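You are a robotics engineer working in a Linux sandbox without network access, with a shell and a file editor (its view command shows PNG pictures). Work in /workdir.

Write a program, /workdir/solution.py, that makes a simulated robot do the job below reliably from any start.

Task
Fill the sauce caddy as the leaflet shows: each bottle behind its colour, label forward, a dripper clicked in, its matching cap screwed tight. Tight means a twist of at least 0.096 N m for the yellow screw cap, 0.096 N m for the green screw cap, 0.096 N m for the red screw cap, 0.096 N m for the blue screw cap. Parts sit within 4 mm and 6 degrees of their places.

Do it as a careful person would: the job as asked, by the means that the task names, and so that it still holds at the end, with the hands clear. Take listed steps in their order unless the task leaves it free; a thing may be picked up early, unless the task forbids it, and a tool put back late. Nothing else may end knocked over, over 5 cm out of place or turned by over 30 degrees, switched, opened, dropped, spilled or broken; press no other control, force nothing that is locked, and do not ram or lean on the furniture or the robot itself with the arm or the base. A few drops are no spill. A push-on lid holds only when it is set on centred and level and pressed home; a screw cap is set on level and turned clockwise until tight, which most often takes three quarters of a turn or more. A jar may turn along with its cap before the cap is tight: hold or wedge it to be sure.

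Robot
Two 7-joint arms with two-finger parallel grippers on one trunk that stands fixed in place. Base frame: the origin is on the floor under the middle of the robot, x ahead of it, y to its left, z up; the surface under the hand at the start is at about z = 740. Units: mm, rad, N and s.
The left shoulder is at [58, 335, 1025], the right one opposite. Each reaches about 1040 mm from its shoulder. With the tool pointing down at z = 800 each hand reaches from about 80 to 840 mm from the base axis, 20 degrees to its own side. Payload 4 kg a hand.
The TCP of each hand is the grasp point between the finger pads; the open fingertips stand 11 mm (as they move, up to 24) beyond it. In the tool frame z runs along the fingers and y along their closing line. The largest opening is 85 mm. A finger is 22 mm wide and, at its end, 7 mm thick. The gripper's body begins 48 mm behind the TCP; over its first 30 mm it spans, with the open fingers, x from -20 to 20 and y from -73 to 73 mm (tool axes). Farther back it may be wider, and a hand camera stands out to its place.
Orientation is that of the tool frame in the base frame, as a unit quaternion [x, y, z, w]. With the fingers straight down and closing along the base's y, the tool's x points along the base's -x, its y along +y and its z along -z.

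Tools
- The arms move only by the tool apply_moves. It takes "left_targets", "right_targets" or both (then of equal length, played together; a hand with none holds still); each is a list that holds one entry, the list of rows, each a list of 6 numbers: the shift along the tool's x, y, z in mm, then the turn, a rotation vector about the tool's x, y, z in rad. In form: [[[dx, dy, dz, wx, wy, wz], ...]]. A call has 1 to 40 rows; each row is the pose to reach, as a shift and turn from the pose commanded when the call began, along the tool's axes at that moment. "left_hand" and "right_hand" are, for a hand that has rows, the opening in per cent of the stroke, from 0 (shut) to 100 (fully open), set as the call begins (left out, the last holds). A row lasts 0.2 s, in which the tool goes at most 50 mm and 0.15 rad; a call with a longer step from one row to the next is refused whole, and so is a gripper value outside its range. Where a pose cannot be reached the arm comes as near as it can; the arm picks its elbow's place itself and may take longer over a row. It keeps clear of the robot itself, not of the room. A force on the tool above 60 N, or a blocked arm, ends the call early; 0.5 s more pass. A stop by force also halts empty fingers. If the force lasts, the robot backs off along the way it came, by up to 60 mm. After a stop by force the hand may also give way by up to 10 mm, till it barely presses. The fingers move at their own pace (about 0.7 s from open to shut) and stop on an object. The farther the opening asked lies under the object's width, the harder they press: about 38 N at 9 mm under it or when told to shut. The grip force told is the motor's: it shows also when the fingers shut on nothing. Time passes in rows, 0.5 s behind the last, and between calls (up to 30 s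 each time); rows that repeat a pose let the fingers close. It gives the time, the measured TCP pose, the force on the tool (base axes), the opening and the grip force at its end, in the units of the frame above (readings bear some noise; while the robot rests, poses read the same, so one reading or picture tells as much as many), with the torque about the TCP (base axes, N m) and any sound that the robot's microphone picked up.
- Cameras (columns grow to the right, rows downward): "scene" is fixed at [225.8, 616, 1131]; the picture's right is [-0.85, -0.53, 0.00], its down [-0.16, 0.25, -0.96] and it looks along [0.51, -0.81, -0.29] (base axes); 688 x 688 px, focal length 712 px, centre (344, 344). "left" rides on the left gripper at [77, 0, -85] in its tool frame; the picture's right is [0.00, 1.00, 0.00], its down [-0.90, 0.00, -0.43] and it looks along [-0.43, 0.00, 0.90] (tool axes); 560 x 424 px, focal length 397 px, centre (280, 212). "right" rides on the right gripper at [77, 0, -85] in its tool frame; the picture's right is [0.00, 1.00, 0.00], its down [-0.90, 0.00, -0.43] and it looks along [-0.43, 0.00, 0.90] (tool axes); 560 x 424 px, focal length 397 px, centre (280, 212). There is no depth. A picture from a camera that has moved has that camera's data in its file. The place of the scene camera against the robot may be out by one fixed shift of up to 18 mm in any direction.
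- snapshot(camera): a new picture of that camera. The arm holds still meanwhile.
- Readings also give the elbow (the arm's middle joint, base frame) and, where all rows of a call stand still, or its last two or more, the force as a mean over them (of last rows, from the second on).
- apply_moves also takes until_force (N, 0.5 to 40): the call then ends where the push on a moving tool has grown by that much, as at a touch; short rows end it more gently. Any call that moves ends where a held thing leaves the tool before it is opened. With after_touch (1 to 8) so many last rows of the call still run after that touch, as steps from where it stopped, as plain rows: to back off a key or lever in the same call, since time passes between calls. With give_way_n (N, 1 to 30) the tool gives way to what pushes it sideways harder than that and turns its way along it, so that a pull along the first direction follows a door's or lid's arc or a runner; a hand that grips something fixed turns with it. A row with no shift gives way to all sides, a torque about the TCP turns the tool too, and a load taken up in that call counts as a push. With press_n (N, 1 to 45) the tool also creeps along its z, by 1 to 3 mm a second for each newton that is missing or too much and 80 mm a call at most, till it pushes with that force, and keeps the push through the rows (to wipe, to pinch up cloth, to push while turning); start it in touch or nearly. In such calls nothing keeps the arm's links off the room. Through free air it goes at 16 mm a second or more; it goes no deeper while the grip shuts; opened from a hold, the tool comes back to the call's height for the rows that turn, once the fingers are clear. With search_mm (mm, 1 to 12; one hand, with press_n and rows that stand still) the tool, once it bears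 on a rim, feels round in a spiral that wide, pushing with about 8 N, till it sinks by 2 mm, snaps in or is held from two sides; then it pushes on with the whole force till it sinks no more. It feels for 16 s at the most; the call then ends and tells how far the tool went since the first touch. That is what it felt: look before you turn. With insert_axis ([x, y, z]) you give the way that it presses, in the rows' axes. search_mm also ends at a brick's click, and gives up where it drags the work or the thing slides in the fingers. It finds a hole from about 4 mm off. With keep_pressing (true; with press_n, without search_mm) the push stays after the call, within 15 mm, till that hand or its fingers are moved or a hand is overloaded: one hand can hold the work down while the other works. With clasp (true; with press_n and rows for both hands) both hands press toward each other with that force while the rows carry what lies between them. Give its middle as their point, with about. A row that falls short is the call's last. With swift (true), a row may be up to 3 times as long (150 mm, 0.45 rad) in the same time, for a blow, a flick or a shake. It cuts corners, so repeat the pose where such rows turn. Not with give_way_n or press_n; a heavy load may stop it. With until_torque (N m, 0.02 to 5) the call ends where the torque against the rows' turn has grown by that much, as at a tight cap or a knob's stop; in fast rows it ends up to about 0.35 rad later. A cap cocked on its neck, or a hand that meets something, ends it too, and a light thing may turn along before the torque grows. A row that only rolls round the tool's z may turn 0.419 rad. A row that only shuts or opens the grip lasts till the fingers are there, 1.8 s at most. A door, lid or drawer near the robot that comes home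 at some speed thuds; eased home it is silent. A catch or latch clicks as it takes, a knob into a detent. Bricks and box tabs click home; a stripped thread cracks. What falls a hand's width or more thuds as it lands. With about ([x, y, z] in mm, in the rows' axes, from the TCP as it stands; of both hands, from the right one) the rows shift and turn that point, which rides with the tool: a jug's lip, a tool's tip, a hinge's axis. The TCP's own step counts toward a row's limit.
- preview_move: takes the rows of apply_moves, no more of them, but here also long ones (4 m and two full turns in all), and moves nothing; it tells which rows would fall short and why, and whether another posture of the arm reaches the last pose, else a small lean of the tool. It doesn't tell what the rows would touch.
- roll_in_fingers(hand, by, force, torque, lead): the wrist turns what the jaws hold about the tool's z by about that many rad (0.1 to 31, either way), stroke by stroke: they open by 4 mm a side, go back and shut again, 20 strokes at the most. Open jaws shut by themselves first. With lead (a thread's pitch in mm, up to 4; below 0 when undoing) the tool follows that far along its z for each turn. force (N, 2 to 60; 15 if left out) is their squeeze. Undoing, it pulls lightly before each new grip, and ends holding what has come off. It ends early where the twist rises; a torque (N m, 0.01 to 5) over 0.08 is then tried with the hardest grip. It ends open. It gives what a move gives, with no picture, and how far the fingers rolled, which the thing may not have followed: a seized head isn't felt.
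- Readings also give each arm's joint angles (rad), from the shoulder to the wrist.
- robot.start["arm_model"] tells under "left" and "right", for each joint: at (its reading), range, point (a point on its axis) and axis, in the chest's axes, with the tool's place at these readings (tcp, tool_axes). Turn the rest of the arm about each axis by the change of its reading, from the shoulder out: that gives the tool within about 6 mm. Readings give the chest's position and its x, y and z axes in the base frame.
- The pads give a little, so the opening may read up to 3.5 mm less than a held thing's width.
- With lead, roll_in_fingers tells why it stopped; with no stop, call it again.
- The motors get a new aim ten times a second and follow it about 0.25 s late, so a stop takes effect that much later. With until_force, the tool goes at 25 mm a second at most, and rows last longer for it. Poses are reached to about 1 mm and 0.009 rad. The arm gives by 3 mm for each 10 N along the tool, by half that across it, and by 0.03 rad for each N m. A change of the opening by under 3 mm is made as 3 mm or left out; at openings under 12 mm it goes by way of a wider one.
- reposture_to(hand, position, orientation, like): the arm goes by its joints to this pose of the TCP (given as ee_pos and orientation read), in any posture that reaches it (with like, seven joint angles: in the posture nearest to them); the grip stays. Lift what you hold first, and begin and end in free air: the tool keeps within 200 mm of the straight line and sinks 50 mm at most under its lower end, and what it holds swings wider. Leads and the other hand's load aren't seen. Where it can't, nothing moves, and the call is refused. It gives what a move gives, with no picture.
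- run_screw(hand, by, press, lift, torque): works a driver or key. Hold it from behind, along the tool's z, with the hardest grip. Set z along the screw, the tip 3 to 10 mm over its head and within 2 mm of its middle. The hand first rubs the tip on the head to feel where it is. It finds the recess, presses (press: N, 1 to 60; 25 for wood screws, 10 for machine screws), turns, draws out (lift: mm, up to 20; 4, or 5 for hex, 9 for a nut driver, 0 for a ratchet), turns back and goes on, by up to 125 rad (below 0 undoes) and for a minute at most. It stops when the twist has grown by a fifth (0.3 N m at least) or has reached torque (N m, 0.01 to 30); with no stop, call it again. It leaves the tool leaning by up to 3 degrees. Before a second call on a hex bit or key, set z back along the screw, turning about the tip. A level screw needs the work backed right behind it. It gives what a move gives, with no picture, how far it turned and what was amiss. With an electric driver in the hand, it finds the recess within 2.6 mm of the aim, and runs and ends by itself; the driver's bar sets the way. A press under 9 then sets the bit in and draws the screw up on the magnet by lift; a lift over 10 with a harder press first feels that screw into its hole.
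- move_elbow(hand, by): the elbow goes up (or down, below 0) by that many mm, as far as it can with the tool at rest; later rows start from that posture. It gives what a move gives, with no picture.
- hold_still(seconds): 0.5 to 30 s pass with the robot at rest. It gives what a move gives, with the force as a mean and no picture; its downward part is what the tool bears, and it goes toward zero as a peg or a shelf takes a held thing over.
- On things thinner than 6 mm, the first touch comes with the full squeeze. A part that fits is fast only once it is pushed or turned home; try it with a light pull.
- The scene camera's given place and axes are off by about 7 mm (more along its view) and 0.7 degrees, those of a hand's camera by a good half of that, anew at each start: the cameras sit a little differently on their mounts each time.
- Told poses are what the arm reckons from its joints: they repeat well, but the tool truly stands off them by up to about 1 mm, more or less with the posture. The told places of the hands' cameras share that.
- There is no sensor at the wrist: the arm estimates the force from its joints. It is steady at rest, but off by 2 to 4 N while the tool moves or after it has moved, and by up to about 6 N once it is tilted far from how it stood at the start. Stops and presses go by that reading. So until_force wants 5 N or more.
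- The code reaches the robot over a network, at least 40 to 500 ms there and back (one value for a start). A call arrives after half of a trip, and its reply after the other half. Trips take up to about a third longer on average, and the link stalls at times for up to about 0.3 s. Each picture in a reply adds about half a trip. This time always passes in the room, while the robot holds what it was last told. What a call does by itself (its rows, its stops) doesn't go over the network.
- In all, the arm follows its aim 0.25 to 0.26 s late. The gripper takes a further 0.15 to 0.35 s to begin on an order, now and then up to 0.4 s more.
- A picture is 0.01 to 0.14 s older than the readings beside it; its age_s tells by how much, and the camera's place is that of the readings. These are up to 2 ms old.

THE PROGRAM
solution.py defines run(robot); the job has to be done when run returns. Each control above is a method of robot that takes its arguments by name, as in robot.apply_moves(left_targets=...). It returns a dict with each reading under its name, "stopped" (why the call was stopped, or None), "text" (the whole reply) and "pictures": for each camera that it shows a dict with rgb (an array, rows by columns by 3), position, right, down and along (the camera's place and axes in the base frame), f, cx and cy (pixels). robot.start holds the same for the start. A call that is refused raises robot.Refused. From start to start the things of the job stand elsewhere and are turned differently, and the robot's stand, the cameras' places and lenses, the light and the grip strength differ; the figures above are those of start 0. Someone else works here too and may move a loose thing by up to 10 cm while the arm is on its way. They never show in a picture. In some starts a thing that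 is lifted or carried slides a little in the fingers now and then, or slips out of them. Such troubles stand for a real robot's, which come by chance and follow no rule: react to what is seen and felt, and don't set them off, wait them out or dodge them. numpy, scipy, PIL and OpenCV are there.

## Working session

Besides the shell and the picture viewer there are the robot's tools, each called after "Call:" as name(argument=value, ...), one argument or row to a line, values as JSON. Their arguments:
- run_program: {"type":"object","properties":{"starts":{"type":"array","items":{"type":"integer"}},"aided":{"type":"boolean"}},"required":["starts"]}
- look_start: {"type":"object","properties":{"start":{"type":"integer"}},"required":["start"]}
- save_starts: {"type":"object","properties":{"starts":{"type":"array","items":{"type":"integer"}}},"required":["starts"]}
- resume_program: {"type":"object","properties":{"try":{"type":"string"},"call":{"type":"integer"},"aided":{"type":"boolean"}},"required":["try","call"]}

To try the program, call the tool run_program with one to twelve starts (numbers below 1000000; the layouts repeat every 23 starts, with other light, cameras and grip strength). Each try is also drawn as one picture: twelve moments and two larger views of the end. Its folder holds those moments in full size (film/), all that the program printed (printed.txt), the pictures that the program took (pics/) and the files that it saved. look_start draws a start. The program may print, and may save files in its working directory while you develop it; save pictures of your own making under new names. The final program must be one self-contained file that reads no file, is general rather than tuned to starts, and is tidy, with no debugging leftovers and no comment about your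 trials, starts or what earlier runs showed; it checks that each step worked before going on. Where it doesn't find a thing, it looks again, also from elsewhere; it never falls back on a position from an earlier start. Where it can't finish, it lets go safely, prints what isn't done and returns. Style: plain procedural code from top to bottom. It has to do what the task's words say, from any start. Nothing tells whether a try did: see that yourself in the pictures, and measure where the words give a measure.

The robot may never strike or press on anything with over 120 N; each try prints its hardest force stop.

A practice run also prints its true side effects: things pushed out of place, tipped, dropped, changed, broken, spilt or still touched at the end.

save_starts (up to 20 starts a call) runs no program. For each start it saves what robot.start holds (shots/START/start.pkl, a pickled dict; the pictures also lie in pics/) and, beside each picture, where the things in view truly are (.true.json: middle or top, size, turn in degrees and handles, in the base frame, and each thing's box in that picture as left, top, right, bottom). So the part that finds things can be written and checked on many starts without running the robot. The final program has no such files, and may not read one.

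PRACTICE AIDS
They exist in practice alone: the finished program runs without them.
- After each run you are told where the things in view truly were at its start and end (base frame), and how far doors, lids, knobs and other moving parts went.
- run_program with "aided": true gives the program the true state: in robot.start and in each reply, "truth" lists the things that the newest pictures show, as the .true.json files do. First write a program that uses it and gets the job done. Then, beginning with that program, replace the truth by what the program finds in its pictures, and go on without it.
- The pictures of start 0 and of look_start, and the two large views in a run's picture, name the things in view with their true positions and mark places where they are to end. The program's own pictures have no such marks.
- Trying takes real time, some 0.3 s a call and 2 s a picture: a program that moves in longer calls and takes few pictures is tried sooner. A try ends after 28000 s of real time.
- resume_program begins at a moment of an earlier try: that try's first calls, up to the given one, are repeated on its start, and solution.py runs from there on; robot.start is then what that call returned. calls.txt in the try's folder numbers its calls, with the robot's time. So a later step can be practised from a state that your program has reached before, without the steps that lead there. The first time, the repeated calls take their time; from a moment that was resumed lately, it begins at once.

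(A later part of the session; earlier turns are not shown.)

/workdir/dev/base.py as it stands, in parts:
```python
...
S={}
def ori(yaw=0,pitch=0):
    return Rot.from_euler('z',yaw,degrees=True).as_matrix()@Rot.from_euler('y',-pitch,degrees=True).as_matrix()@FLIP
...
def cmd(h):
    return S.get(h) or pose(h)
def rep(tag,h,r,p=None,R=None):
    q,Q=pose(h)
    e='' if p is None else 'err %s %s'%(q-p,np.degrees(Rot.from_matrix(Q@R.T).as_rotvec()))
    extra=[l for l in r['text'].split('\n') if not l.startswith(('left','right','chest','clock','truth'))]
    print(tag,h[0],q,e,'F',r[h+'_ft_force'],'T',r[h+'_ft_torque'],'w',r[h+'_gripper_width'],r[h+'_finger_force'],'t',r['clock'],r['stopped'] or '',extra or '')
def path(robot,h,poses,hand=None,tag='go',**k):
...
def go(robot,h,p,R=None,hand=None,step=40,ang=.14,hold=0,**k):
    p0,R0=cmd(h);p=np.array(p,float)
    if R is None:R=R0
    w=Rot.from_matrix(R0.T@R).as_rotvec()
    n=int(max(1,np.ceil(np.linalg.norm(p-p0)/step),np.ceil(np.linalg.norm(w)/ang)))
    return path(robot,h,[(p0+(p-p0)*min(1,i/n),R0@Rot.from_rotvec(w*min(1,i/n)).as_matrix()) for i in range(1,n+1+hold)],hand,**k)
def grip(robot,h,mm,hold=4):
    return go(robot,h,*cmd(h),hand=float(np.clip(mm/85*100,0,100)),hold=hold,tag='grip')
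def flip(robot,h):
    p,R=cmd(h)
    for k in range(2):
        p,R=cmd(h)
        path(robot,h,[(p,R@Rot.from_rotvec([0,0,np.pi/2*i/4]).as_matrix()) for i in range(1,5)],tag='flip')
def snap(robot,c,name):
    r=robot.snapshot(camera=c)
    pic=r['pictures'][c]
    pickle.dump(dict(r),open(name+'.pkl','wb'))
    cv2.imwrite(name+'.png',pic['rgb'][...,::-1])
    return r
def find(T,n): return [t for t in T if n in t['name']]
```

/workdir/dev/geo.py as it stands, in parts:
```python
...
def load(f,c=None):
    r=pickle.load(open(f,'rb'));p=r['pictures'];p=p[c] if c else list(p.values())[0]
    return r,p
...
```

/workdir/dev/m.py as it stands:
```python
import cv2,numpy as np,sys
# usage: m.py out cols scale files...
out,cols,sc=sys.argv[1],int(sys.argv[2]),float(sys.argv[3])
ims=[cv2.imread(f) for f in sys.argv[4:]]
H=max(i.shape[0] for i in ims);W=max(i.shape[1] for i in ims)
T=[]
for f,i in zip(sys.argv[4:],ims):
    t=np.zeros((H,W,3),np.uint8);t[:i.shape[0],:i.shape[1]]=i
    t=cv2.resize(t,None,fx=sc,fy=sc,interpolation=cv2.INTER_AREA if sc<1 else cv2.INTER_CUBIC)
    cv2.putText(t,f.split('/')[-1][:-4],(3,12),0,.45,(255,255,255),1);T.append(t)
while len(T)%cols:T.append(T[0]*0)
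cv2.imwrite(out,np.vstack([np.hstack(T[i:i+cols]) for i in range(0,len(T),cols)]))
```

View /workdir/tmp/a.png

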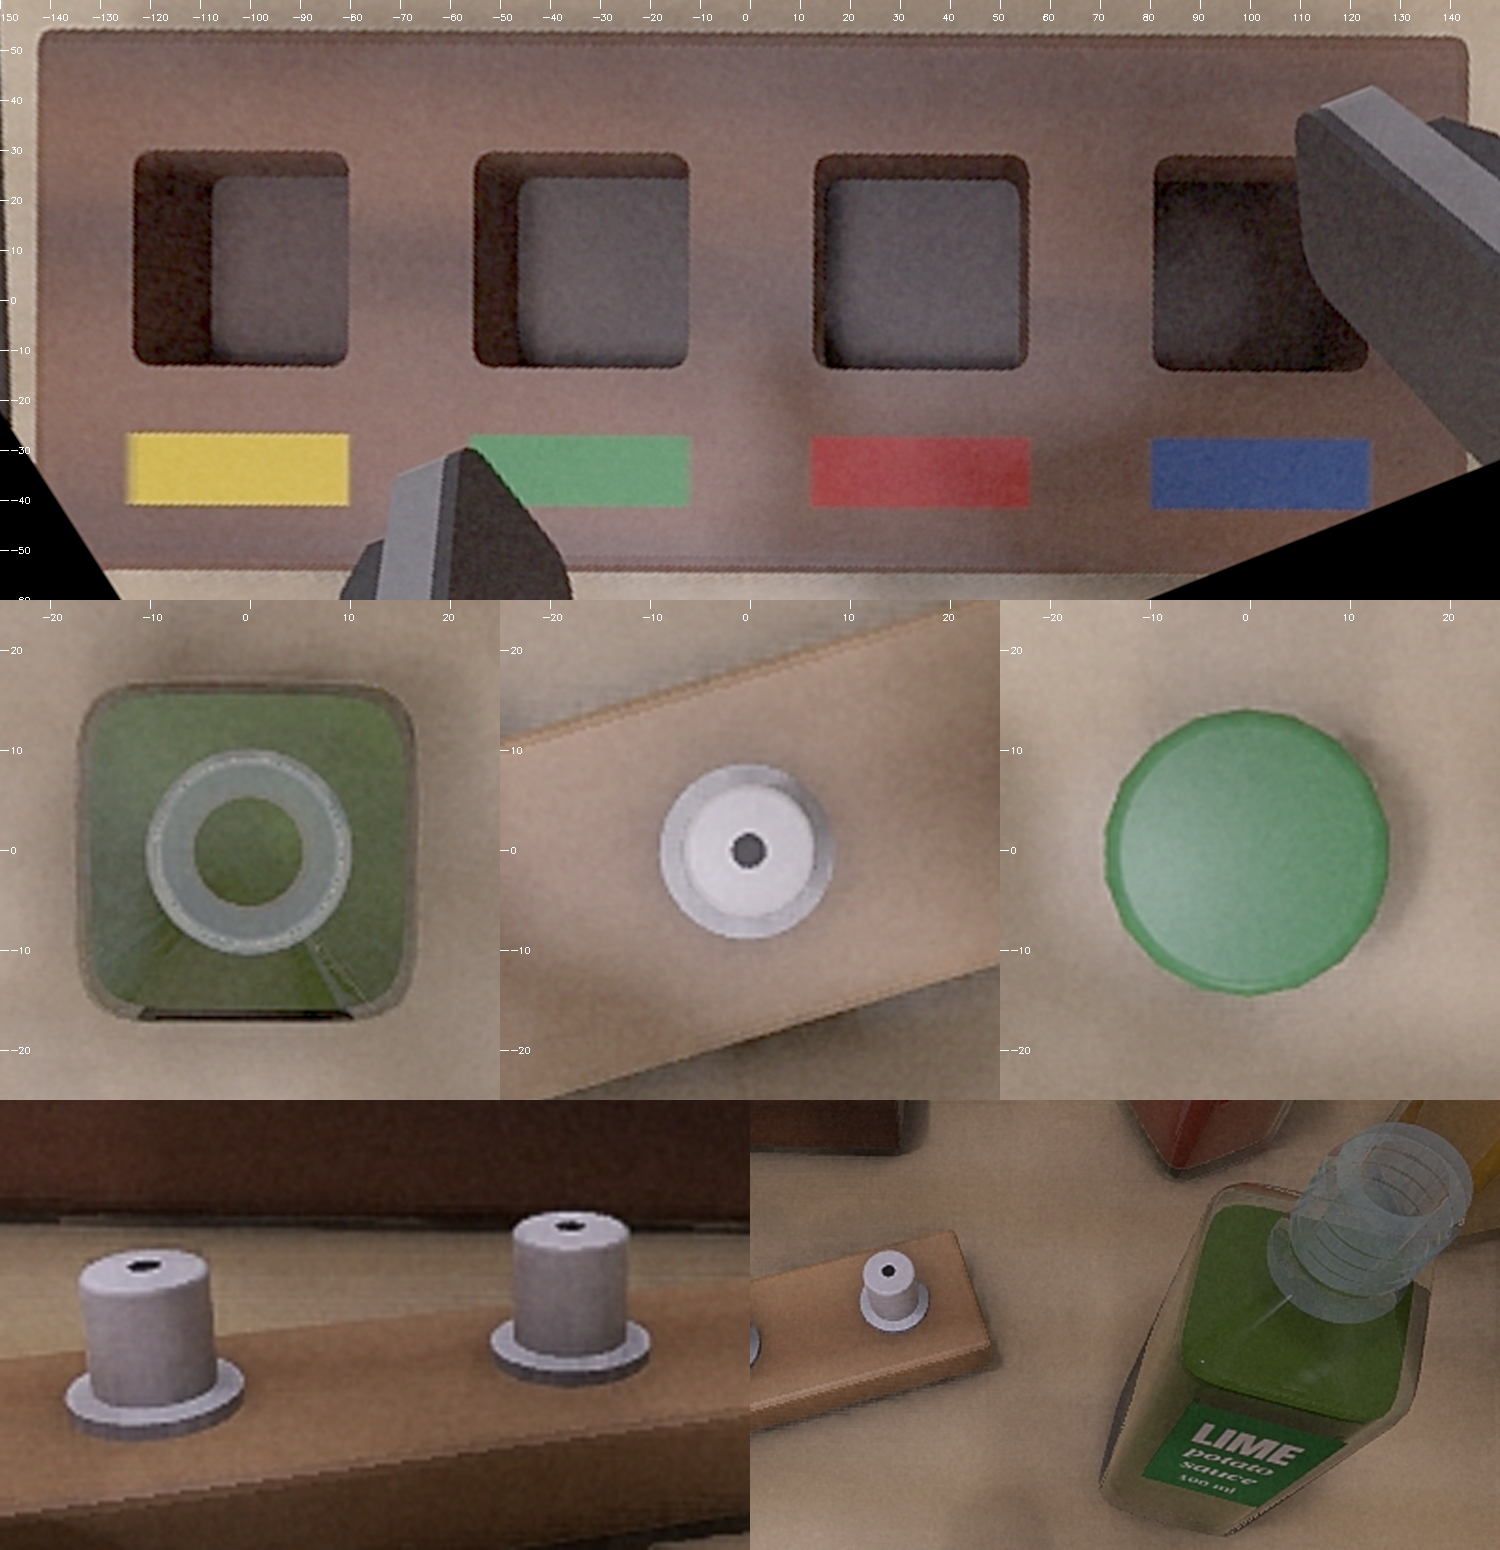

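```bash
cd /workdir; cat >> dev/base.py <<'E'
def fw(yaw): return np.array([np.cos(np.radians(yaw)),np.sin(np.radians(yaw)),0])
Z=np.array([0,0,1.])
CY=-2.28
def pocket(i): return np.array([805.2,36.2,0])+8*fw(CY)+(102-68*i)*fw(CY+90)
def down_axis(h): return [float(x) for x in cmd(h)[1].T@-Z]
def tr(robot,n):
    r=robot.snapshot(camera='scene')
    for t in find(r['truth'],n):print('   TRUE',t['name'],t['centre'],t['yaw'],t['tilt'],t['foot_top_z'],{k:v for k,v in t.items() if k not in('name','centre','yaw','tilt','foot_top_z','size','box')} or '')
E
cat dev/base.py > solution.py; cat >> solution.py <<'E'
def run(robot):
    S['r']=robot.start
    h='right'
    go(robot,'left',[420,420,1050])
    flip(robot,h)
    for n,p,y,i,t in[('green',[643,-189.1,0],-16,1,45),('blue',[663.5,-316,0],-18,3,45),('red',[758.5,-201,0],24,2,45),('yellow',[731.5,-277,0],14,0,50)]:
        p=np.array(p)-7*fw(y)
        go(robot,h,p+900*Z,ori(y,t),hand=56/.85)
        go(robot,h,p+817*Z,step=20,hold=1)
        snap(robot,h,n+'0')
        grip(robot,h,0,5)
        snap(robot,h,n+'1')
        go(robot,h,p+950*Z,step=25)
        q=pocket(i)-7*fw(CY)
        go(robot,h,q+950*Z,ori(CY,t))
        go(robot,h,q+860*Z,step=20,hold=2)
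        snap(robot,h,n+'2');snap(robot,'scene',n+'2s')
        r=go(robot,h,q+812*Z,step=4,until_force=6)
        if r[h+'_ee_pos'][2]>845:
            r=path(robot,h,[cmd(h)]*3,press_n=10,search_mm=4,insert_axis=down_axis(h),tag='search')
        snap(robot,h,n+'3');snap(robot,'scene',n+'3s')
        grip(robot,h,50)
        tr(robot,n+'-label')
        go(robot,h,cmd(h)[0]+110*Z,step=20)
        snap(robot,h,n+'4')
E
```

```text
(no output)
```

Call:
run_program(
  starts=[0],
  aided=true,
)

```text
start 0: the program ran to its end; ended at 118 s after 73 calls; force stops 0; side effects: none; picture: runs/006_start0/film.png
truly, at the start (base frame, mm): sauce caddy middle [804.0, 36.0, 758.0], turned -92.0 degrees; yellow-label bottle middle [731.0, -277.0, 798.0], turned -76.0 degrees; green-label bottle middle [642.0, -189.0, 798.0], turned -106.0 degrees; red-label bottle middle [758.0, -201.0, 798.0], turned -66.0 degrees; blue-label bottle middle [663.0, -316.0, 798.0], turned -108.0 degrees; white dripper middle [640.0, 30.0, 760.0], turned 17.0 degrees; yellow screw cap middle [572.0, 40.0, 757.0], turned 6.0 degrees; white dripper middle [654.0, -16.0, 760.0], turned 17.0 degrees; green screw cap middle [564.0, -133.0, 757.0], turned 11.0 degrees; white dripper middle [668.0, -62.0, 760.0], turned 17.0 degrees; red screw cap middle [565.0, 122.0, 757.0], turned 18.0 degrees; white dripper middle [682.0, -108.0, 760.0], turned 17.0 degrees; blue screw cap middle [694.0, 126.0, 757.0], turned -4.0 degrees; dripper stand middle [661.0, -39.0, 748.0], turned -73.0 degrees
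truly, at the end (base frame, mm): sauce caddy middle [803.0, 35.0, 758.0], turned -92.0 degrees; yellow-label bottle middle [731.0, -277.0, 798.0], turned -76.0 degrees; green-label bottle middle [813.0, 68.0, 808.0], turned -92.0 degrees; red-label bottle middle [768.0, 0.0, 797.0], turned -89.0 degrees; blue-label bottle middle [807.0, -67.0, 808.0], turned -92.0 degrees; white dripper middle [640.0, 30.0, 760.0], turned 17.0 degrees; yellow screw cap middle [572.0, 40.0, 757.0], turned 6.0 degrees; white dripper middle [654.0, -16.0, 760.0], turned 17.0 degrees; green screw cap middle [564.0, -133.0, 757.0], turned 11.0 degrees; white dripper middle [668.0, -62.0, 760.0], turned 17.0 degrees; red screw cap middle [565.0, 122.0, 757.0], turned 18.0 degrees; white dripper middle [682.0, -108.0, 760.0], turned 17.0 degrees; blue screw cap middle [694.0, 126.0, 757.0], turned -4.0 degrees; dripper stand middle [661.0, -39.0, 748.0], turned -73.0 degrees; sauce caddy leaflet middle [1011.0, -87.0, 873.0], turned -90.0 degrees; blue napkin middle [745.0, 530.0, 740.0], its own corners [[561.0, 719.0, 741.0], [559.0, 356.0, 741.0], [920.0, 347.0, 741.0], [922.0, 711.0, 741.0]], 100% lying open
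w 8 (right hand): the arm was blocked (upper arm on something outside); the commanded pose is now the measured one']
go r [ 731.4 -266.5  898.5] err [ 6.69 12.19 81.5 ] [-1.03 -1.37 -0.18] F [-1.0, 1.3, 1.3] T [-0.1, 0.17, -0.23] w 56.3 0.1 t 101.8 stopped in row 3 (right hand): the arm was blocked (upper arm on something outside); the commanded pose is now the measured one ['the right upper arm leant on something, up to 70 N', 'hardest press of base, trunk or arm so far: 69 N', 'stops so far: 2', 'stopped in row 3 (right hand): the arm was blocked (upper arm on something outside); the commanded pose is now the measured one']
grip r [ 730.1 -268.   895.5] err [-1.3 -1.5 -3. ] [-0.44  0.21  0.05] F [0.6, 1.7, -0.3] T [-0.03, 0.14, -0.2] w 0.0 28.9 t 103.1 stopped in row 1 (right hand): the arm was blocked (upper arm on something outside); the commanded pose is now the measured one ['the right upper arm leant on something, up to 46 N', 'hardest press of base, trunk or arm so far: 69 N', 'stops so far: 3', 'stopped in row 1 (right hand): the arm was blocked (upper arm on something outside); the commanded pose is now the measured one']
go r [ 724.7 -279.4  949.3] err [-0.01 -0.71 -0.7 ] [ 0.14  0.12 -0.05] F [-0.2, 1.2, -0.8] T [0.07, -0.04, -0.24] w 0.0 28.6 t 104.3  ['the right upper arm leant on something, up to 9 N', 'hardest press of base, trunk or arm so far: 69 N', 'stops so far: 3']
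go r [811.8 136.9 949.6] err [ 1.54 -1.18 -0.4 ] [-0.03 -0.31 -0.39] F [-1.4, 0.4, 1.0] T [0.03, 0.0, -0.11] w 0.0 29.2 t 107.9  ['hardest press of base, trunk or arm so far: 69 N', 'stops so far: 3']
go r [811.7 136.5 859.3] err [ 1.44 -1.58 -0.7 ] [ 0.03 -0.31 -0.23] F [-0.5, 1.1, 1.9] T [-0.02, 0.18, -0.15] w 0.0 28.8 t 109.9  ['hardest press of base, trunk or arm so far: 69 N', 'stops so far: 3']
go r [811.8 136.5 811.6] err [ 1.54 -1.58 -0.4 ] [ 0.08 -0.31 -0.34] F [0.4, 2.2, 3.6] T [-0.06, 0.49, -0.26] w 0.0 29.5 t 113.0  ['hardest press of base, trunk or arm so far: 69 N', 'stops so far: 3']
grip r [811.2 137.1 812.6] err [ 0.94 -0.98  0.6 ] [-0.18 -0.31 -0.33] F [-0.9, 3.3, 4.0] T [-0.07, 0.28, -0.27] w 50.4 0.1 t 115.4  ['hardest press of base, trunk or arm so far: 69 N', 'stops so far: 3']
   TRUE yellow-label bottle [731.0, -277.0, 798.0] -76.0 0 [740.0, 856.0] 
go r [811.3 136.6 920.9] err [ 1.04 -1.48 -1.1 ] [ 0.03 -0.31 -0.23] F [-1.5, 1.6, 0.1] T [-0.07, -0.03, -0.25] w 50.4 0.1 t 118.0  ['hardest press of base, trunk or arm so far: 69 N', 'stops so far: 3']
```

```bash
cd /workdir; cut -c1-230 runs/006_start0/printed.txt | sed -n 4,46p
```

```text
go r [ 636.4 -187.7  900.1] err [ 0.13 -0.53  0.1 ] [ 0.08  0.2  -0.04] F [-1.4, 0.9, 0.0] T [-0.04, -0.05, 0.01] w 56.3 0.0 t 7.2  
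go r [ 636.2 -187.7  817.4] err [-0.07 -0.53  0.4 ] [ 0.06  0.1  -0.04] F [-2.4, 0.5, -0.7] T [0.07, -0.16, 0.06] w 56.3 0.1 t 8.9  
grip r [ 636.8 -187.4  817.3] err [ 0.53 -0.23  0.3 ] [ 0.06  0.1  -0.04] F [-2.8, 0.6, 0.4] T [0.06, -0.07, 0.04] w 42.0 38.0 t 11.4  
go r [ 636.2 -187.5  950.3] err [-0.07 -0.33  0.3 ] [0.14 0.24 0.12] F [-0.1, 1.1, -0.7] T [0.02, 0.17, -0.08] w 42.0 37.1 t 13.4  
go r [807.7  70.4 951.4] err [0.15 0.27 1.4 ] [-0.23 -0.02 -0.17] F [-0.7, 0.6, -3.0] T [-0.04, -0.01, -0.16] w 42.0 37.1 t 16.4  
go r [808.3  69.8 861.2] err [ 0.75 -0.33  1.2 ] [-0.16 -0.02 -0.02] F [-0.5, 1.4, -0.2] T [0.0, 0.22, -0.19] w 42.0 37.0 t 18.3  
go r [808.2  69.9 827.7] err [ 0.65 -0.23 15.7 ] [-0.12  0.08 -0.13] F [0.8, 1.5, 3.5] T [-0.01, 0.52, -0.12] w 42.0 37.7 t 21.5 stopped in row 11 (right hand): the force on the tool changed by as much as was asked; the commanded 
grip r [808.1  69.6 826.5] err [-0.1 -0.3 -1.2] [0. 0. 0.] F [0.3, 0.5, 1.6] T [0.12, 0.22, -0.03] w 50.4 0.1 t 24.5  
   TRUE green-label bottle [813.0, 71.0, 808.0] -92.0 0 [750.0, 866.0] 
go r [807.8  69.1 937.1] err [-0.4 -0.8 -0.6] [0. 0. 0.] F [-0.9, 2.4, -0.7] T [-0.2, -0.16, -0.2] w 50.4 0.0 t 26.4  
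go r [ 657.4 -314.8  897.8] err [ 0.56 -0.96 -2.2 ] [ 0.01 -0.35  0.1 ] F [0.7, 3.2, -0.2] T [-0.21, 0.19, -0.43] w 56.3 0.0 t 29.4  
go r [ 657.  -314.6  814.5] err [ 0.16 -0.76 -2.5 ] [-0.07 -0.23  0.05] F [-0.8, 2.8, -1.0] T [-0.09, -0.1, -0.26] w 56.3 0.1 t 31.1  
grip r [ 657.2 -314.5  814.9] err [ 0.36 -0.66 -2.1 ] [-0.01 -0.24  0.2 ] F [1.3, 3.0, -0.3] T [-0.04, 0.1, -0.27] w 42.0 37.3 t 33.6  
go r [ 656.8 -314.8  948.1] err [-0.04 -0.96 -1.9 ] [-0.07 -0.23  0.05] F [-1.5, 1.6, -4.2] T [-0.13, -0.26, -0.15] w 42.0 37.3 t 35.6  
go r [801.8 -66.3 948.1] err [-0.34 -0.54 -1.9 ] [ 0.21 -0.29  0.26] F [-2.4, 0.9, -2.6] T [-0.17, -0.2, -0.23] w 42.0 38.3 t 38.5  
go r [801.8 -66.1 858.9] err [-0.34 -0.34 -1.1 ] [ 0.21 -0.29  0.26] F [0.7, 0.4, -1.3] T [0.07, 0.3, -0.07] w 42.0 37.8 t 41.2  
go r [802.3 -66.4 847.3] err [ 0.16 -0.64 35.3 ] [ 0.11 -0.18  0.22] F [-1.3, 0.5, 0.7] T [0.0, 0.45, -0.05] w 42.0 37.9 t 43.0 stopped in row 5 (right hand): the force on the tool changed by as much as was asked; the commanded po
search r [800.7 -68.8 825. ] err [ -1.6  -2.4 -22.3] [ 0.12 -0.72 -0.32] F [-3.1, 6.5, 8.0] T [0.03, 0.3, -0.18] w 42.0 37.0 t 61.5  ['the right tool went since the first touch: [-1.4, -2.6, -0.1]']
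grip r [800.6 -68.5 824.9] err [-0.1  0.3 -0.1] [-0.26  0.01  0.02] F [-0.8, 2.0, 0.7] T [-0.15, 0.09, -0.22] w 50.4 0.1 t 64.5  
   TRUE blue-label bottle [807.0, -68.0, 808.0] -92.0 0 [750.0, 866.0] 
go r [802.1 -77.1 927.8] err [ 1.4 -8.3 -7.2] [-0.9   0.23 -0.51] F [-0.5, 1.0, 0.5] T [0.02, 0.06, -0.08] w 50.4 0.1 t 66.4  
go r [ 752.9 -212.3  895.4] err [ 0.79 -8.45 -4.6 ] [-0.84  0.13 -0.34] F [3.0, 2.0, 1.2] T [-0.31, 0.42, -0.18] w 56.3 0.0 t 68.8  
go r [ 752.  -213.5  812.1] err [-0.11 -9.65 -4.9 ] [-0.87  0.28 -0.35] F [0.7, 0.2, 0.4] T [-0.03, 0.04, 0.03] w 56.3 0.5 t 70.5  
grip r [ 752.1 -213.7  812.5] err [-0.01 -9.85 -4.5 ] [-1.18  0.1  -0.74] F [0.4, -1.8, -0.8] T [0.08, -0.04, -0.01] w 42.0 37.1 t 73.0  
go r [ 752.4 -211.1  944.9] err [ 0.29 -7.25 -5.1 ] [-1.18  0.1  -0.74] F [-0.6, 1.5, -2.5] T [-0.05, -0.09, -0.44] w 42.0 37.5 t 75.1  
go r [807.2  -5.6 941.3] err [ 2.35 -7.79 -8.7 ] [-0.86  0.2  -0.43] F [-0.7, 1.5, -1.7] T [-0.11, 0.02, -0.09] w 42.0 37.1 t 77.6  
go r [806.8  -6.8 850.8] err [ 1.95 -8.99 -9.2 ] [-0.86  0.2  -0.43] F [-0.2, 1.6, -1.8] T [-0.07, 0.25, -0.14] w 42.0 37.2 t 79.6  
go r [806.8  -6.7 847.8] err [ 1.95 -8.89 35.8 ] [-0.86  0.2  -0.43] F [-2.1, 1.3, 0.2] T [-0.05, -0.01, -0.11] w 42.0 37.8 t 81.3 stopped in row 4 (right hand): the force on the tool changed by as much as was asked; the commanded
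search r [807.3   2.9 848.4] err [0.5 9.6 0.6] [-0.32  0.01 -0.13] F [-6.7, -4.8, 8.3] T [-0.07, 0.15, 0.11] w 42.0 37.7 t 92.3  ['the right tool went since the first touch: [0.8, 9.5, 0.1]']
grip r [807.3   2.8 848.4] err [ 0.  -0.1  0. ] [0. 0. 0.] F [-2.3, -0.2, 0.3] T [0.11, -0.13, 0.04] w 50.4 0.1 t 95.6  
   TRUE red-label bottle [768.0, 0.0, 797.0] -89.0 90 [776.0, 818.0] 
go r [808.2   6.5 951.2] err [ 0.9  3.6 -7.2] [0.   0.15 0.  ] F [-1.0, 1.0, -0.4] T [0.04, -0.15, -0.15] w 50.4 0.1 t 97.4  
go r [ 728.5 -262.9  898.1] err [ 3.79 15.79 -1.9 ] [-0.35 -0.38 -0.11] F [0.9, 7.1, 0.6] T [-0.44, 0.06, -0.51] w 56.3 0.0 t 100.5 stopped in row 8 (right hand): the arm was blocked (upper arm on something outside); the commanded
go r [ 731.4 -266.5  898.5] err [ 6.69 12.19 81.5 ] [-1.03 -1.37 -0.18] F [-1.0, 1.3, 1.3] T [-0.1, 0.17, -0.23] w 56.3 0.1 t 101.8 stopped in row 3 (right hand): the arm was blocked (upper arm on something outside); the commanded
grip r [ 730.1 -268.   895.5] err [-1.3 -1.5 -3. ] [-0.44  0.21  0.05] F [0.6, 1.7, -0.3] T [-0.03, 0.14, -0.2] w 0.0 28.9 t 103.1 stopped in row 1 (right hand): the arm was blocked (upper arm on something outside); the commanded 
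go r [ 724.7 -279.4  949.3] err [-0.01 -0.71 -0.7 ] [ 0.14  0.12 -0.05] F [-0.2, 1.2, -0.8] T [0.07, -0.04, -0.24] w 0.0 28.6 t 104.3  ['the right upper arm leant on something, up to 9 N', 'hardest press of base, trunk or arm so f
go r [811.8 136.9 949.6] err [ 1.54 -1.18 -0.4 ] [-0.03 -0.31 -0.39] F [-1.4, 0.4, 1.0] T [0.03, 0.0, -0.11] w 0.0 29.2 t 107.9  ['hardest press of base, trunk or arm so far: 69 N', 'stops so far: 3']
go r [811.7 136.5 859.3] err [ 1.44 -1.58 -0.7 ] [ 0.03 -0.31 -0.23] F [-0.5, 1.1, 1.9] T [-0.02, 0.18, -0.15] w 0.0 28.8 t 109.9  ['hardest press of base, trunk or arm so far: 69 N', 'stops so far: 3']
go r [811.8 136.5 811.6] err [ 1.54 -1.58 -0.4 ] [ 0.08 -0.31 -0.34] F [0.4, 2.2, 3.6] T [-0.06, 0.49, -0.26] w 0.0 29.5 t 113.0  ['hardest press of base, trunk or arm so far: 69 N', 'stops so far: 3']
grip r [811.2 137.1 812.6] err [ 0.94 -0.98  0.6 ] [-0.18 -0.31 -0.33] F [-0.9, 3.3, 4.0] T [-0.07, 0.28, -0.27] w 50.4 0.1 t 115.4  ['hardest press of base, trunk or arm so far: 69 N', 'stops so far: 3']
   TRUE yellow-label bottle [731.0, -277.0, 798.0] -76.0 0 [740.0, 856.0] 
go r [811.3 136.6 920.9] err [ 1.04 -1.48 -1.1 ] [ 0.03 -0.31 -0.23] F [-1.5, 1.6, 0.1] T [-0.07, -0.03, -0.25] w 50.4 0.1 t 118.0  ['hardest press of base, trunk or arm so far: 69 N', 'stops so far: 3']
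```

View /workdir/runs/006_start0/film.png

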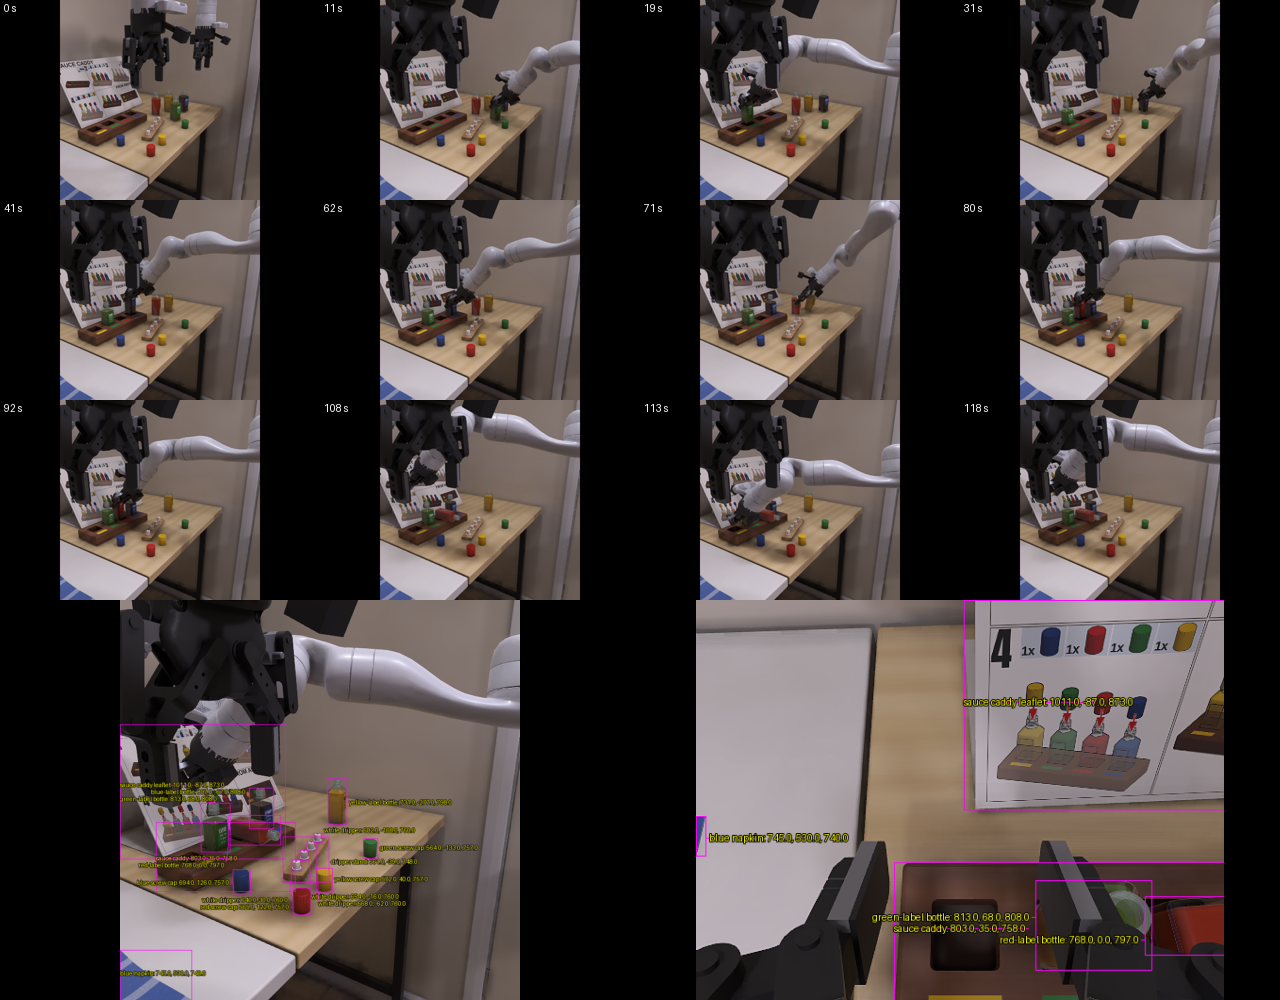

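```bash
cd /workdir; grep -m1 "stopped in row 11" runs/006_start0/printed.txt | cut -c150-420; python3 -c "
import pickle
for n in ['green','blue','red','yellow']:
  for k in '024':
    r=pickle.load(open(f'runs/006_start0/{n}{k}.pkl','rb'));print(n,k,r['right_ee_pos'],r['right_joint angles'],r['right_elbow'])
r=pickle.load(open('runs/006_start0/green2.pkl','rb'));print(r['truth'][:1])
for s in range(23):
    r=pickle.load(open(f'shots/{s}/start.pkl','rb'));print(s,r['right_joint angles'],r['right_elbow'],r['left_joint angles'],r['left_elbow'])
"; cd runs/006_start0; python3 ../../dev/m.py /workdir/tmp/a.png 3 1 green0.png green2.png green3.png blue2.png blue3.png red4.png
```

```text
ight hand): the force on the tool changed by as much as was asked; the commanded pose now lies on the row's line, as far along as the tool got ["stopped in row 11 (right hand): the force on the tool changed by as much as was asked; the commanded pose now lies on the row'Traceback (most recent call last):
  File "<string>", line 5, in <module>
    r=pickle.load(open(f'runs/006_start0/{n}{k}.pkl','rb'));print(n,k,r['right_ee_pos'],r['right_joint angles'],r['right_elbow'])
                                                                      ~^^^^^^^^^^^^^^^^
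KeyError: 'right_ee_pos'
```

View /workdir/tmp/a.png

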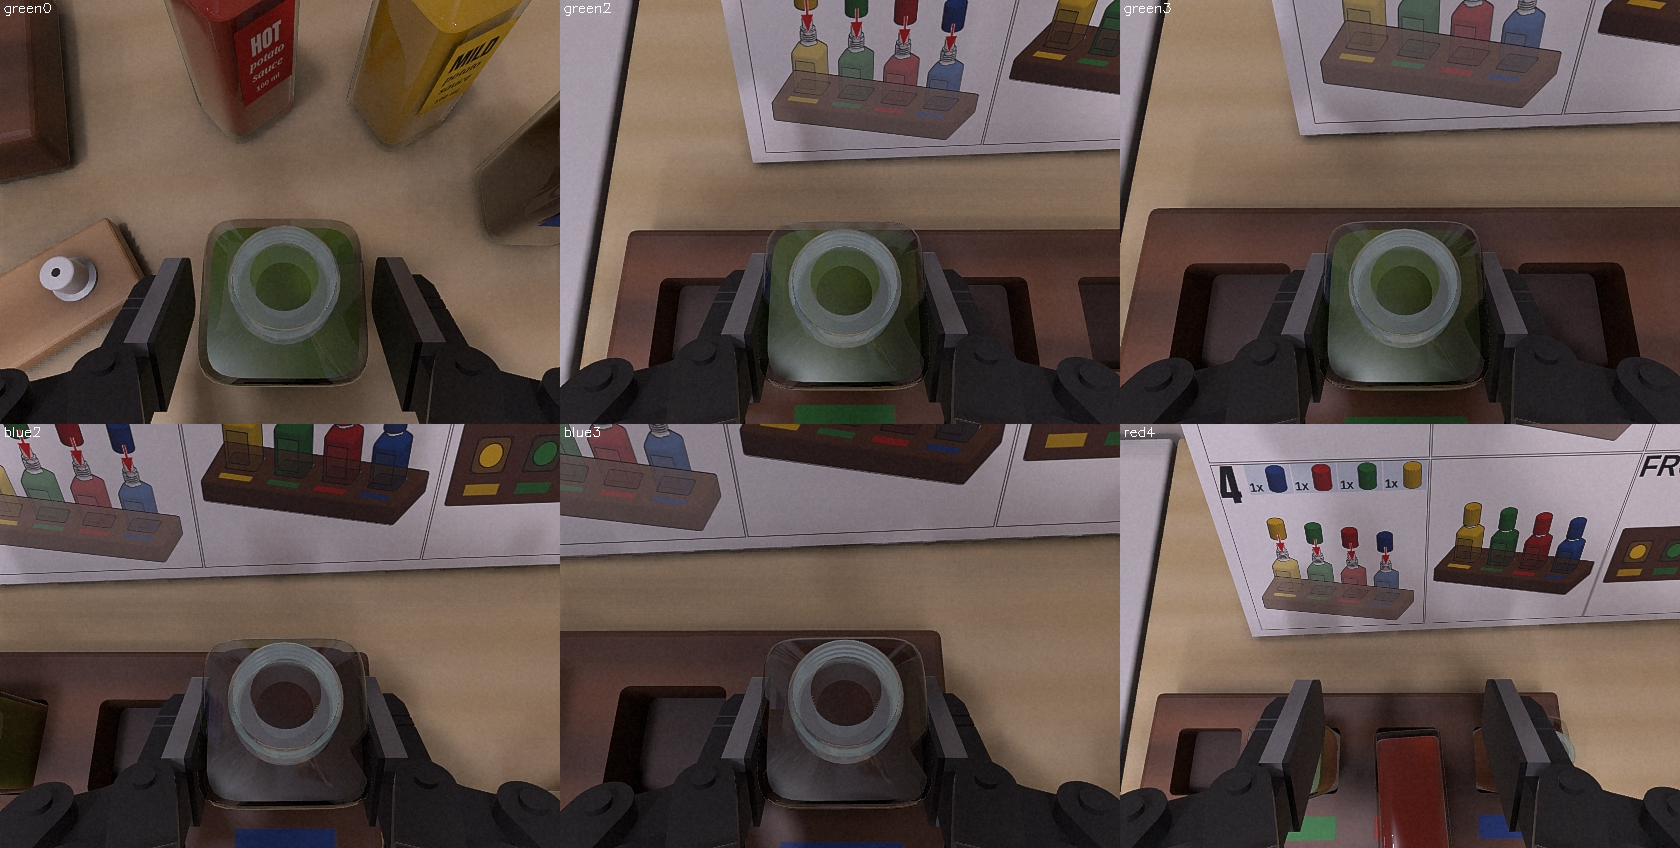

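```bash
cd /workdir; python3 - <<'E'
s=open('dev/base.py').read()
s=s.replace("""    print(tag,h[0],q,e,""","""    extra=[l[:110] for l in extra if not l.startswith(('stopped','hardest','stops so'))]
    S.setdefault('log',[]).append((tag,h,p,R,{k:v for k,v in r.items() if k not in('pictures','truth')}));pickle.dump(S['log'],open('log.pkl','wb'))
    if S.get('joints'):
        print(tag,h[0],q,e,np.array(r[h+'_joint angles']),r[h+'_elbow'],r['clock'],(r['stopped'] or '')[:70],extra or '');return
    print(tag,h[0],q,e,""").replace("r['stopped'] or '',extra","(r['stopped'] or '')[11:60],extra")
open('dev/base.py','w').write(s)
E
cat dev/base.py > solution.py; cat >> solution.py <<'E'
def run(robot):
    S['r']=robot.start;S['joints']=1
    h='right'
    go(robot,'left',[420,300,1150])
    flip(robot,h)
    def elb(by):
        r=robot.move_elbow(hand=h,by=by);S['r']=r;rep('elbow',h,r,*cmd(h))
    for p,y,t in [([640,-190,950],-16,45),([810,70,950],0,45),([660,-316,950],-18,45),([810,-66,950],0,45),([755,-205,950],24,45),([810,0,950],0,45)]:
        go(robot,h,p,ori(y,t))
    for i in range(3): go(robot,h,*cmd(h),hold=8)
    elb(50);elb(100);elb(-30)
    go(robot,h,*cmd(h),hold=8)
    for y in(-20,40,-20,40,-20,40):
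        go(robot,h,cmd(h)[0],ori(y,45))
    for q in ([1.0,1.16,1.25,1.3,-1.58,.8,.78],[0.5,.9,.3,1.3,-1.,.4,.78]):
        p,R=cmd(h)
        try:
            r=robot.reposture_to(hand=h,position=list(p),orientation=list(Rot.from_matrix(R).as_quat()),like=q);S['r']=r;rep('repos',h,r,p,R)
        except robot.Refused as e:print(e)
        for y in(-20,40,-20,40):
            go(robot,h,cmd(h)[0],ori(y,45))
    r=robot.preview_move(right_targets=[[[0,0,200,0,0,0]]]);print(r)
    go(robot,h,[500,-200,1050],ori(-80,60));snap(robot,h,'wall')
E
```

```text
(no output)
```

Call:
run_program(
  starts=[0],
)

```text
start 0: the program ran to its end; ended at 82 s after 35 calls; force stops 0; side effects: none; picture: runs/007_start0/film.png
truly, at the start (base frame, mm): sauce caddy middle [804.0, 36.0, 758.0], turned -92.0 degrees; yellow-label bottle middle [731.0, -277.0, 798.0], turned -76.0 degrees; green-label bottle middle [642.0, -189.0, 798.0], turned -106.0 degrees; red-label bottle middle [758.0, -201.0, 798.0], turned -66.0 degrees; blue-label bottle middle [663.0, -316.0, 798.0], turned -108.0 degrees; white dripper middle [640.0, 30.0, 760.0], turned 17.0 degrees; yellow screw cap middle [572.0, 40.0, 757.0], turned 6.0 degrees; white dripper middle [654.0, -16.0, 760.0], turned 17.0 degrees; green screw cap middle [564.0, -133.0, 757.0], turned 11.0 degrees; white dripper middle [668.0, -62.0, 760.0], turned 17.0 degrees; red screw cap middle [565.0, 122.0, 757.0], turned 18.0 degrees; white dripper middle [682.0, -108.0, 760.0], turned 17.0 degrees; blue screw cap middle [694.0, 126.0, 757.0], turned -4.0 degrees; dripper stand middle [661.0, -39.0, 748.0], turned -73.0 degrees
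truly, at the end (base frame, mm): sauce caddy middle [804.0, 36.0, 758.0], turned -92.0 degrees; yellow-label bottle middle [731.0, -277.0, 798.0], turned -76.0 degrees; green-label bottle middle [642.0, -189.0, 798.0], turned -106.0 degrees; red-label bottle middle [758.0, -201.0, 798.0], turned -66.0 degrees; blue-label bottle middle [663.0, -316.0, 798.0], turned -108.0 degrees; white dripper middle [640.0, 30.0, 760.0], turned 17.0 degrees; yellow screw cap middle [572.0, 40.0, 757.0], turned 6.0 degrees; white dripper middle [654.0, -16.0, 760.0], turned 17.0 degrees; green screw cap middle [564.0, -133.0, 757.0], turned 11.0 degrees; white dripper middle [668.0, -62.0, 760.0], turned 17.0 degrees; red screw cap middle [565.0, 122.0, 757.0], turned 18.0 degrees; white dripper middle [682.0, -108.0, 760.0], turned 17.0 degrees; blue screw cap middle [694.0, 126.0, 757.0], turned -4.0 degrees; dripper stand middle [661.0, -39.0, 748.0], turned -73.0 degrees
  
go r [809.6   1.1 948.9] err [-0.4  1.1 -1.1] [-0.35 -0.07 -0.  ] [ 0.19  0.9  -0.27  1.09 -0.17  0.44  0.54] [383.9, -272.9, 1288.2] 44.5  
go r [809.7  -0.4 950.6] err [-0.3 -0.4  0.6] [ 0.17 -0.04  0.01] [ 0.88  1.14  0.88  0.71 -0.18  0.94 -0.92] [311.3, -38.1, 1195.0] 46.6  
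go r [809.8  -0.1 949.6] err [-0.2 -0.1 -0.4] [-0.17 -0.11 -0.08] [ 0.19  0.9  -0.28  1.1  -0.17  0.43  0.54] [383.0, -274.1, 1288.0] 49.0  
repos r [810.3   0.4 950. ] err [0.3 0.4 0. ] [ 0.05  0.28 -0.33] [ 0.74  1.05  1.05  1.12 -1.59  0.97  1.16] [338.9, -89.0, 1228.1] 53.9  
go r [809.5   0.8 950.8] err [-0.5  0.8  0.8] [ 0.09 -0.17 -0.15] [ 0.97  1.35  1.63  0.71 -1.01  1.12 -0.65] [302.9, 2.2, 1112.1] 57.2  
go r [810.4  -0.2 949.8] err [ 0.4 -0.2 -0.2] [-0.06  0.2  -0.  ] [ 0.46  0.89  0.34  1.1  -0.99  0.61  1.03] [356.0, -188.2, 1288.0] 60.3  
go r [810.2   0.1 950.4] err [0.2 0.1 0.4] [-0.06 -0.26  0.17] [ 0.97  1.3   1.48  0.72 -0.86  1.06 -0.68] [300.1, -0.9, 1131.0] 63.5  
go r [810.1  -0.  949.6] err [ 0.1 -0.  -0.4] [-0.11  0.02 -0.02] [ 0.32  0.88  0.01  1.1  -0.6   0.49  0.82] [368.8, -233.9, 1293.0] 66.5  
repos r [810.   -0.4 950.6] err [ 0.  -0.4  0.6] [-0.11  0.02 -0.02] [ 0.41  0.88  0.2   1.11 -0.84  0.55  0.95] [361.0, -207.1, 1293.1] 68.7  
go r [809.5   0.2 950.1] err [-0.5  0.2  0.1] [-0.03  0.26  0.03] [ 0.96  1.29  1.44  0.71 -0.81  1.06 -0.69] [302.1, -4.0, 1136.1] 71.1  
go r [810.2  -0.3 950.4] err [ 0.2 -0.3  0.4] [-0.29 -0.11 -0.15] [ 0.3   0.88 -0.03  1.1  -0.55  0.48  0.78] [370.1, -239.1, 1294.1] 73.5  
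go r [810.   -0.5 949.8] err [ 0.  -0.5 -0.2] [0.18 0.22 0.11] [ 0.92  1.2   1.13  0.71 -0.47  0.98 -0.81] [305.2, -21.0, 1172.0] 75.9  
go r [810.    0.  950.4] err [0.  0.  0.4] [ 0.04 -0.26 -0.16] [ 0.21  0.89 -0.23  1.1  -0.25  0.44  0.6 ] [380.9, -267.9, 1290.0] 78.3  
{'stopped': None, 'text': 'right hand would fall short: row 1 (row 1: joint 4 at its end (1 is at the shoulder); short by 12.0 mm and 0.0 rad; no clear posture reaches the last pose from here; it does with the tool turned by [0.332, -0.401, 0.0] rad about the base axes)', 'right hand would fall short': 'row 1 (row 1: joint 4 at its end (1 is at the shoulder); short by 12.0 mm and 0.0 rad; no clear posture reaches the last pose from here; it does with the tool turned by [0.332, -0.401, 0.0] rad about the base axes)', 'pictures': {}}
go r [ 500.  -200.3 1050.4] err [ 0.  -0.3  0.4] [-0.03 -0.21 -0.14] [ 1.39  1.25  1.7   1.34 -0.26  1.52 -1.32] [144.0, 62.0, 1152.1] 82.3
```

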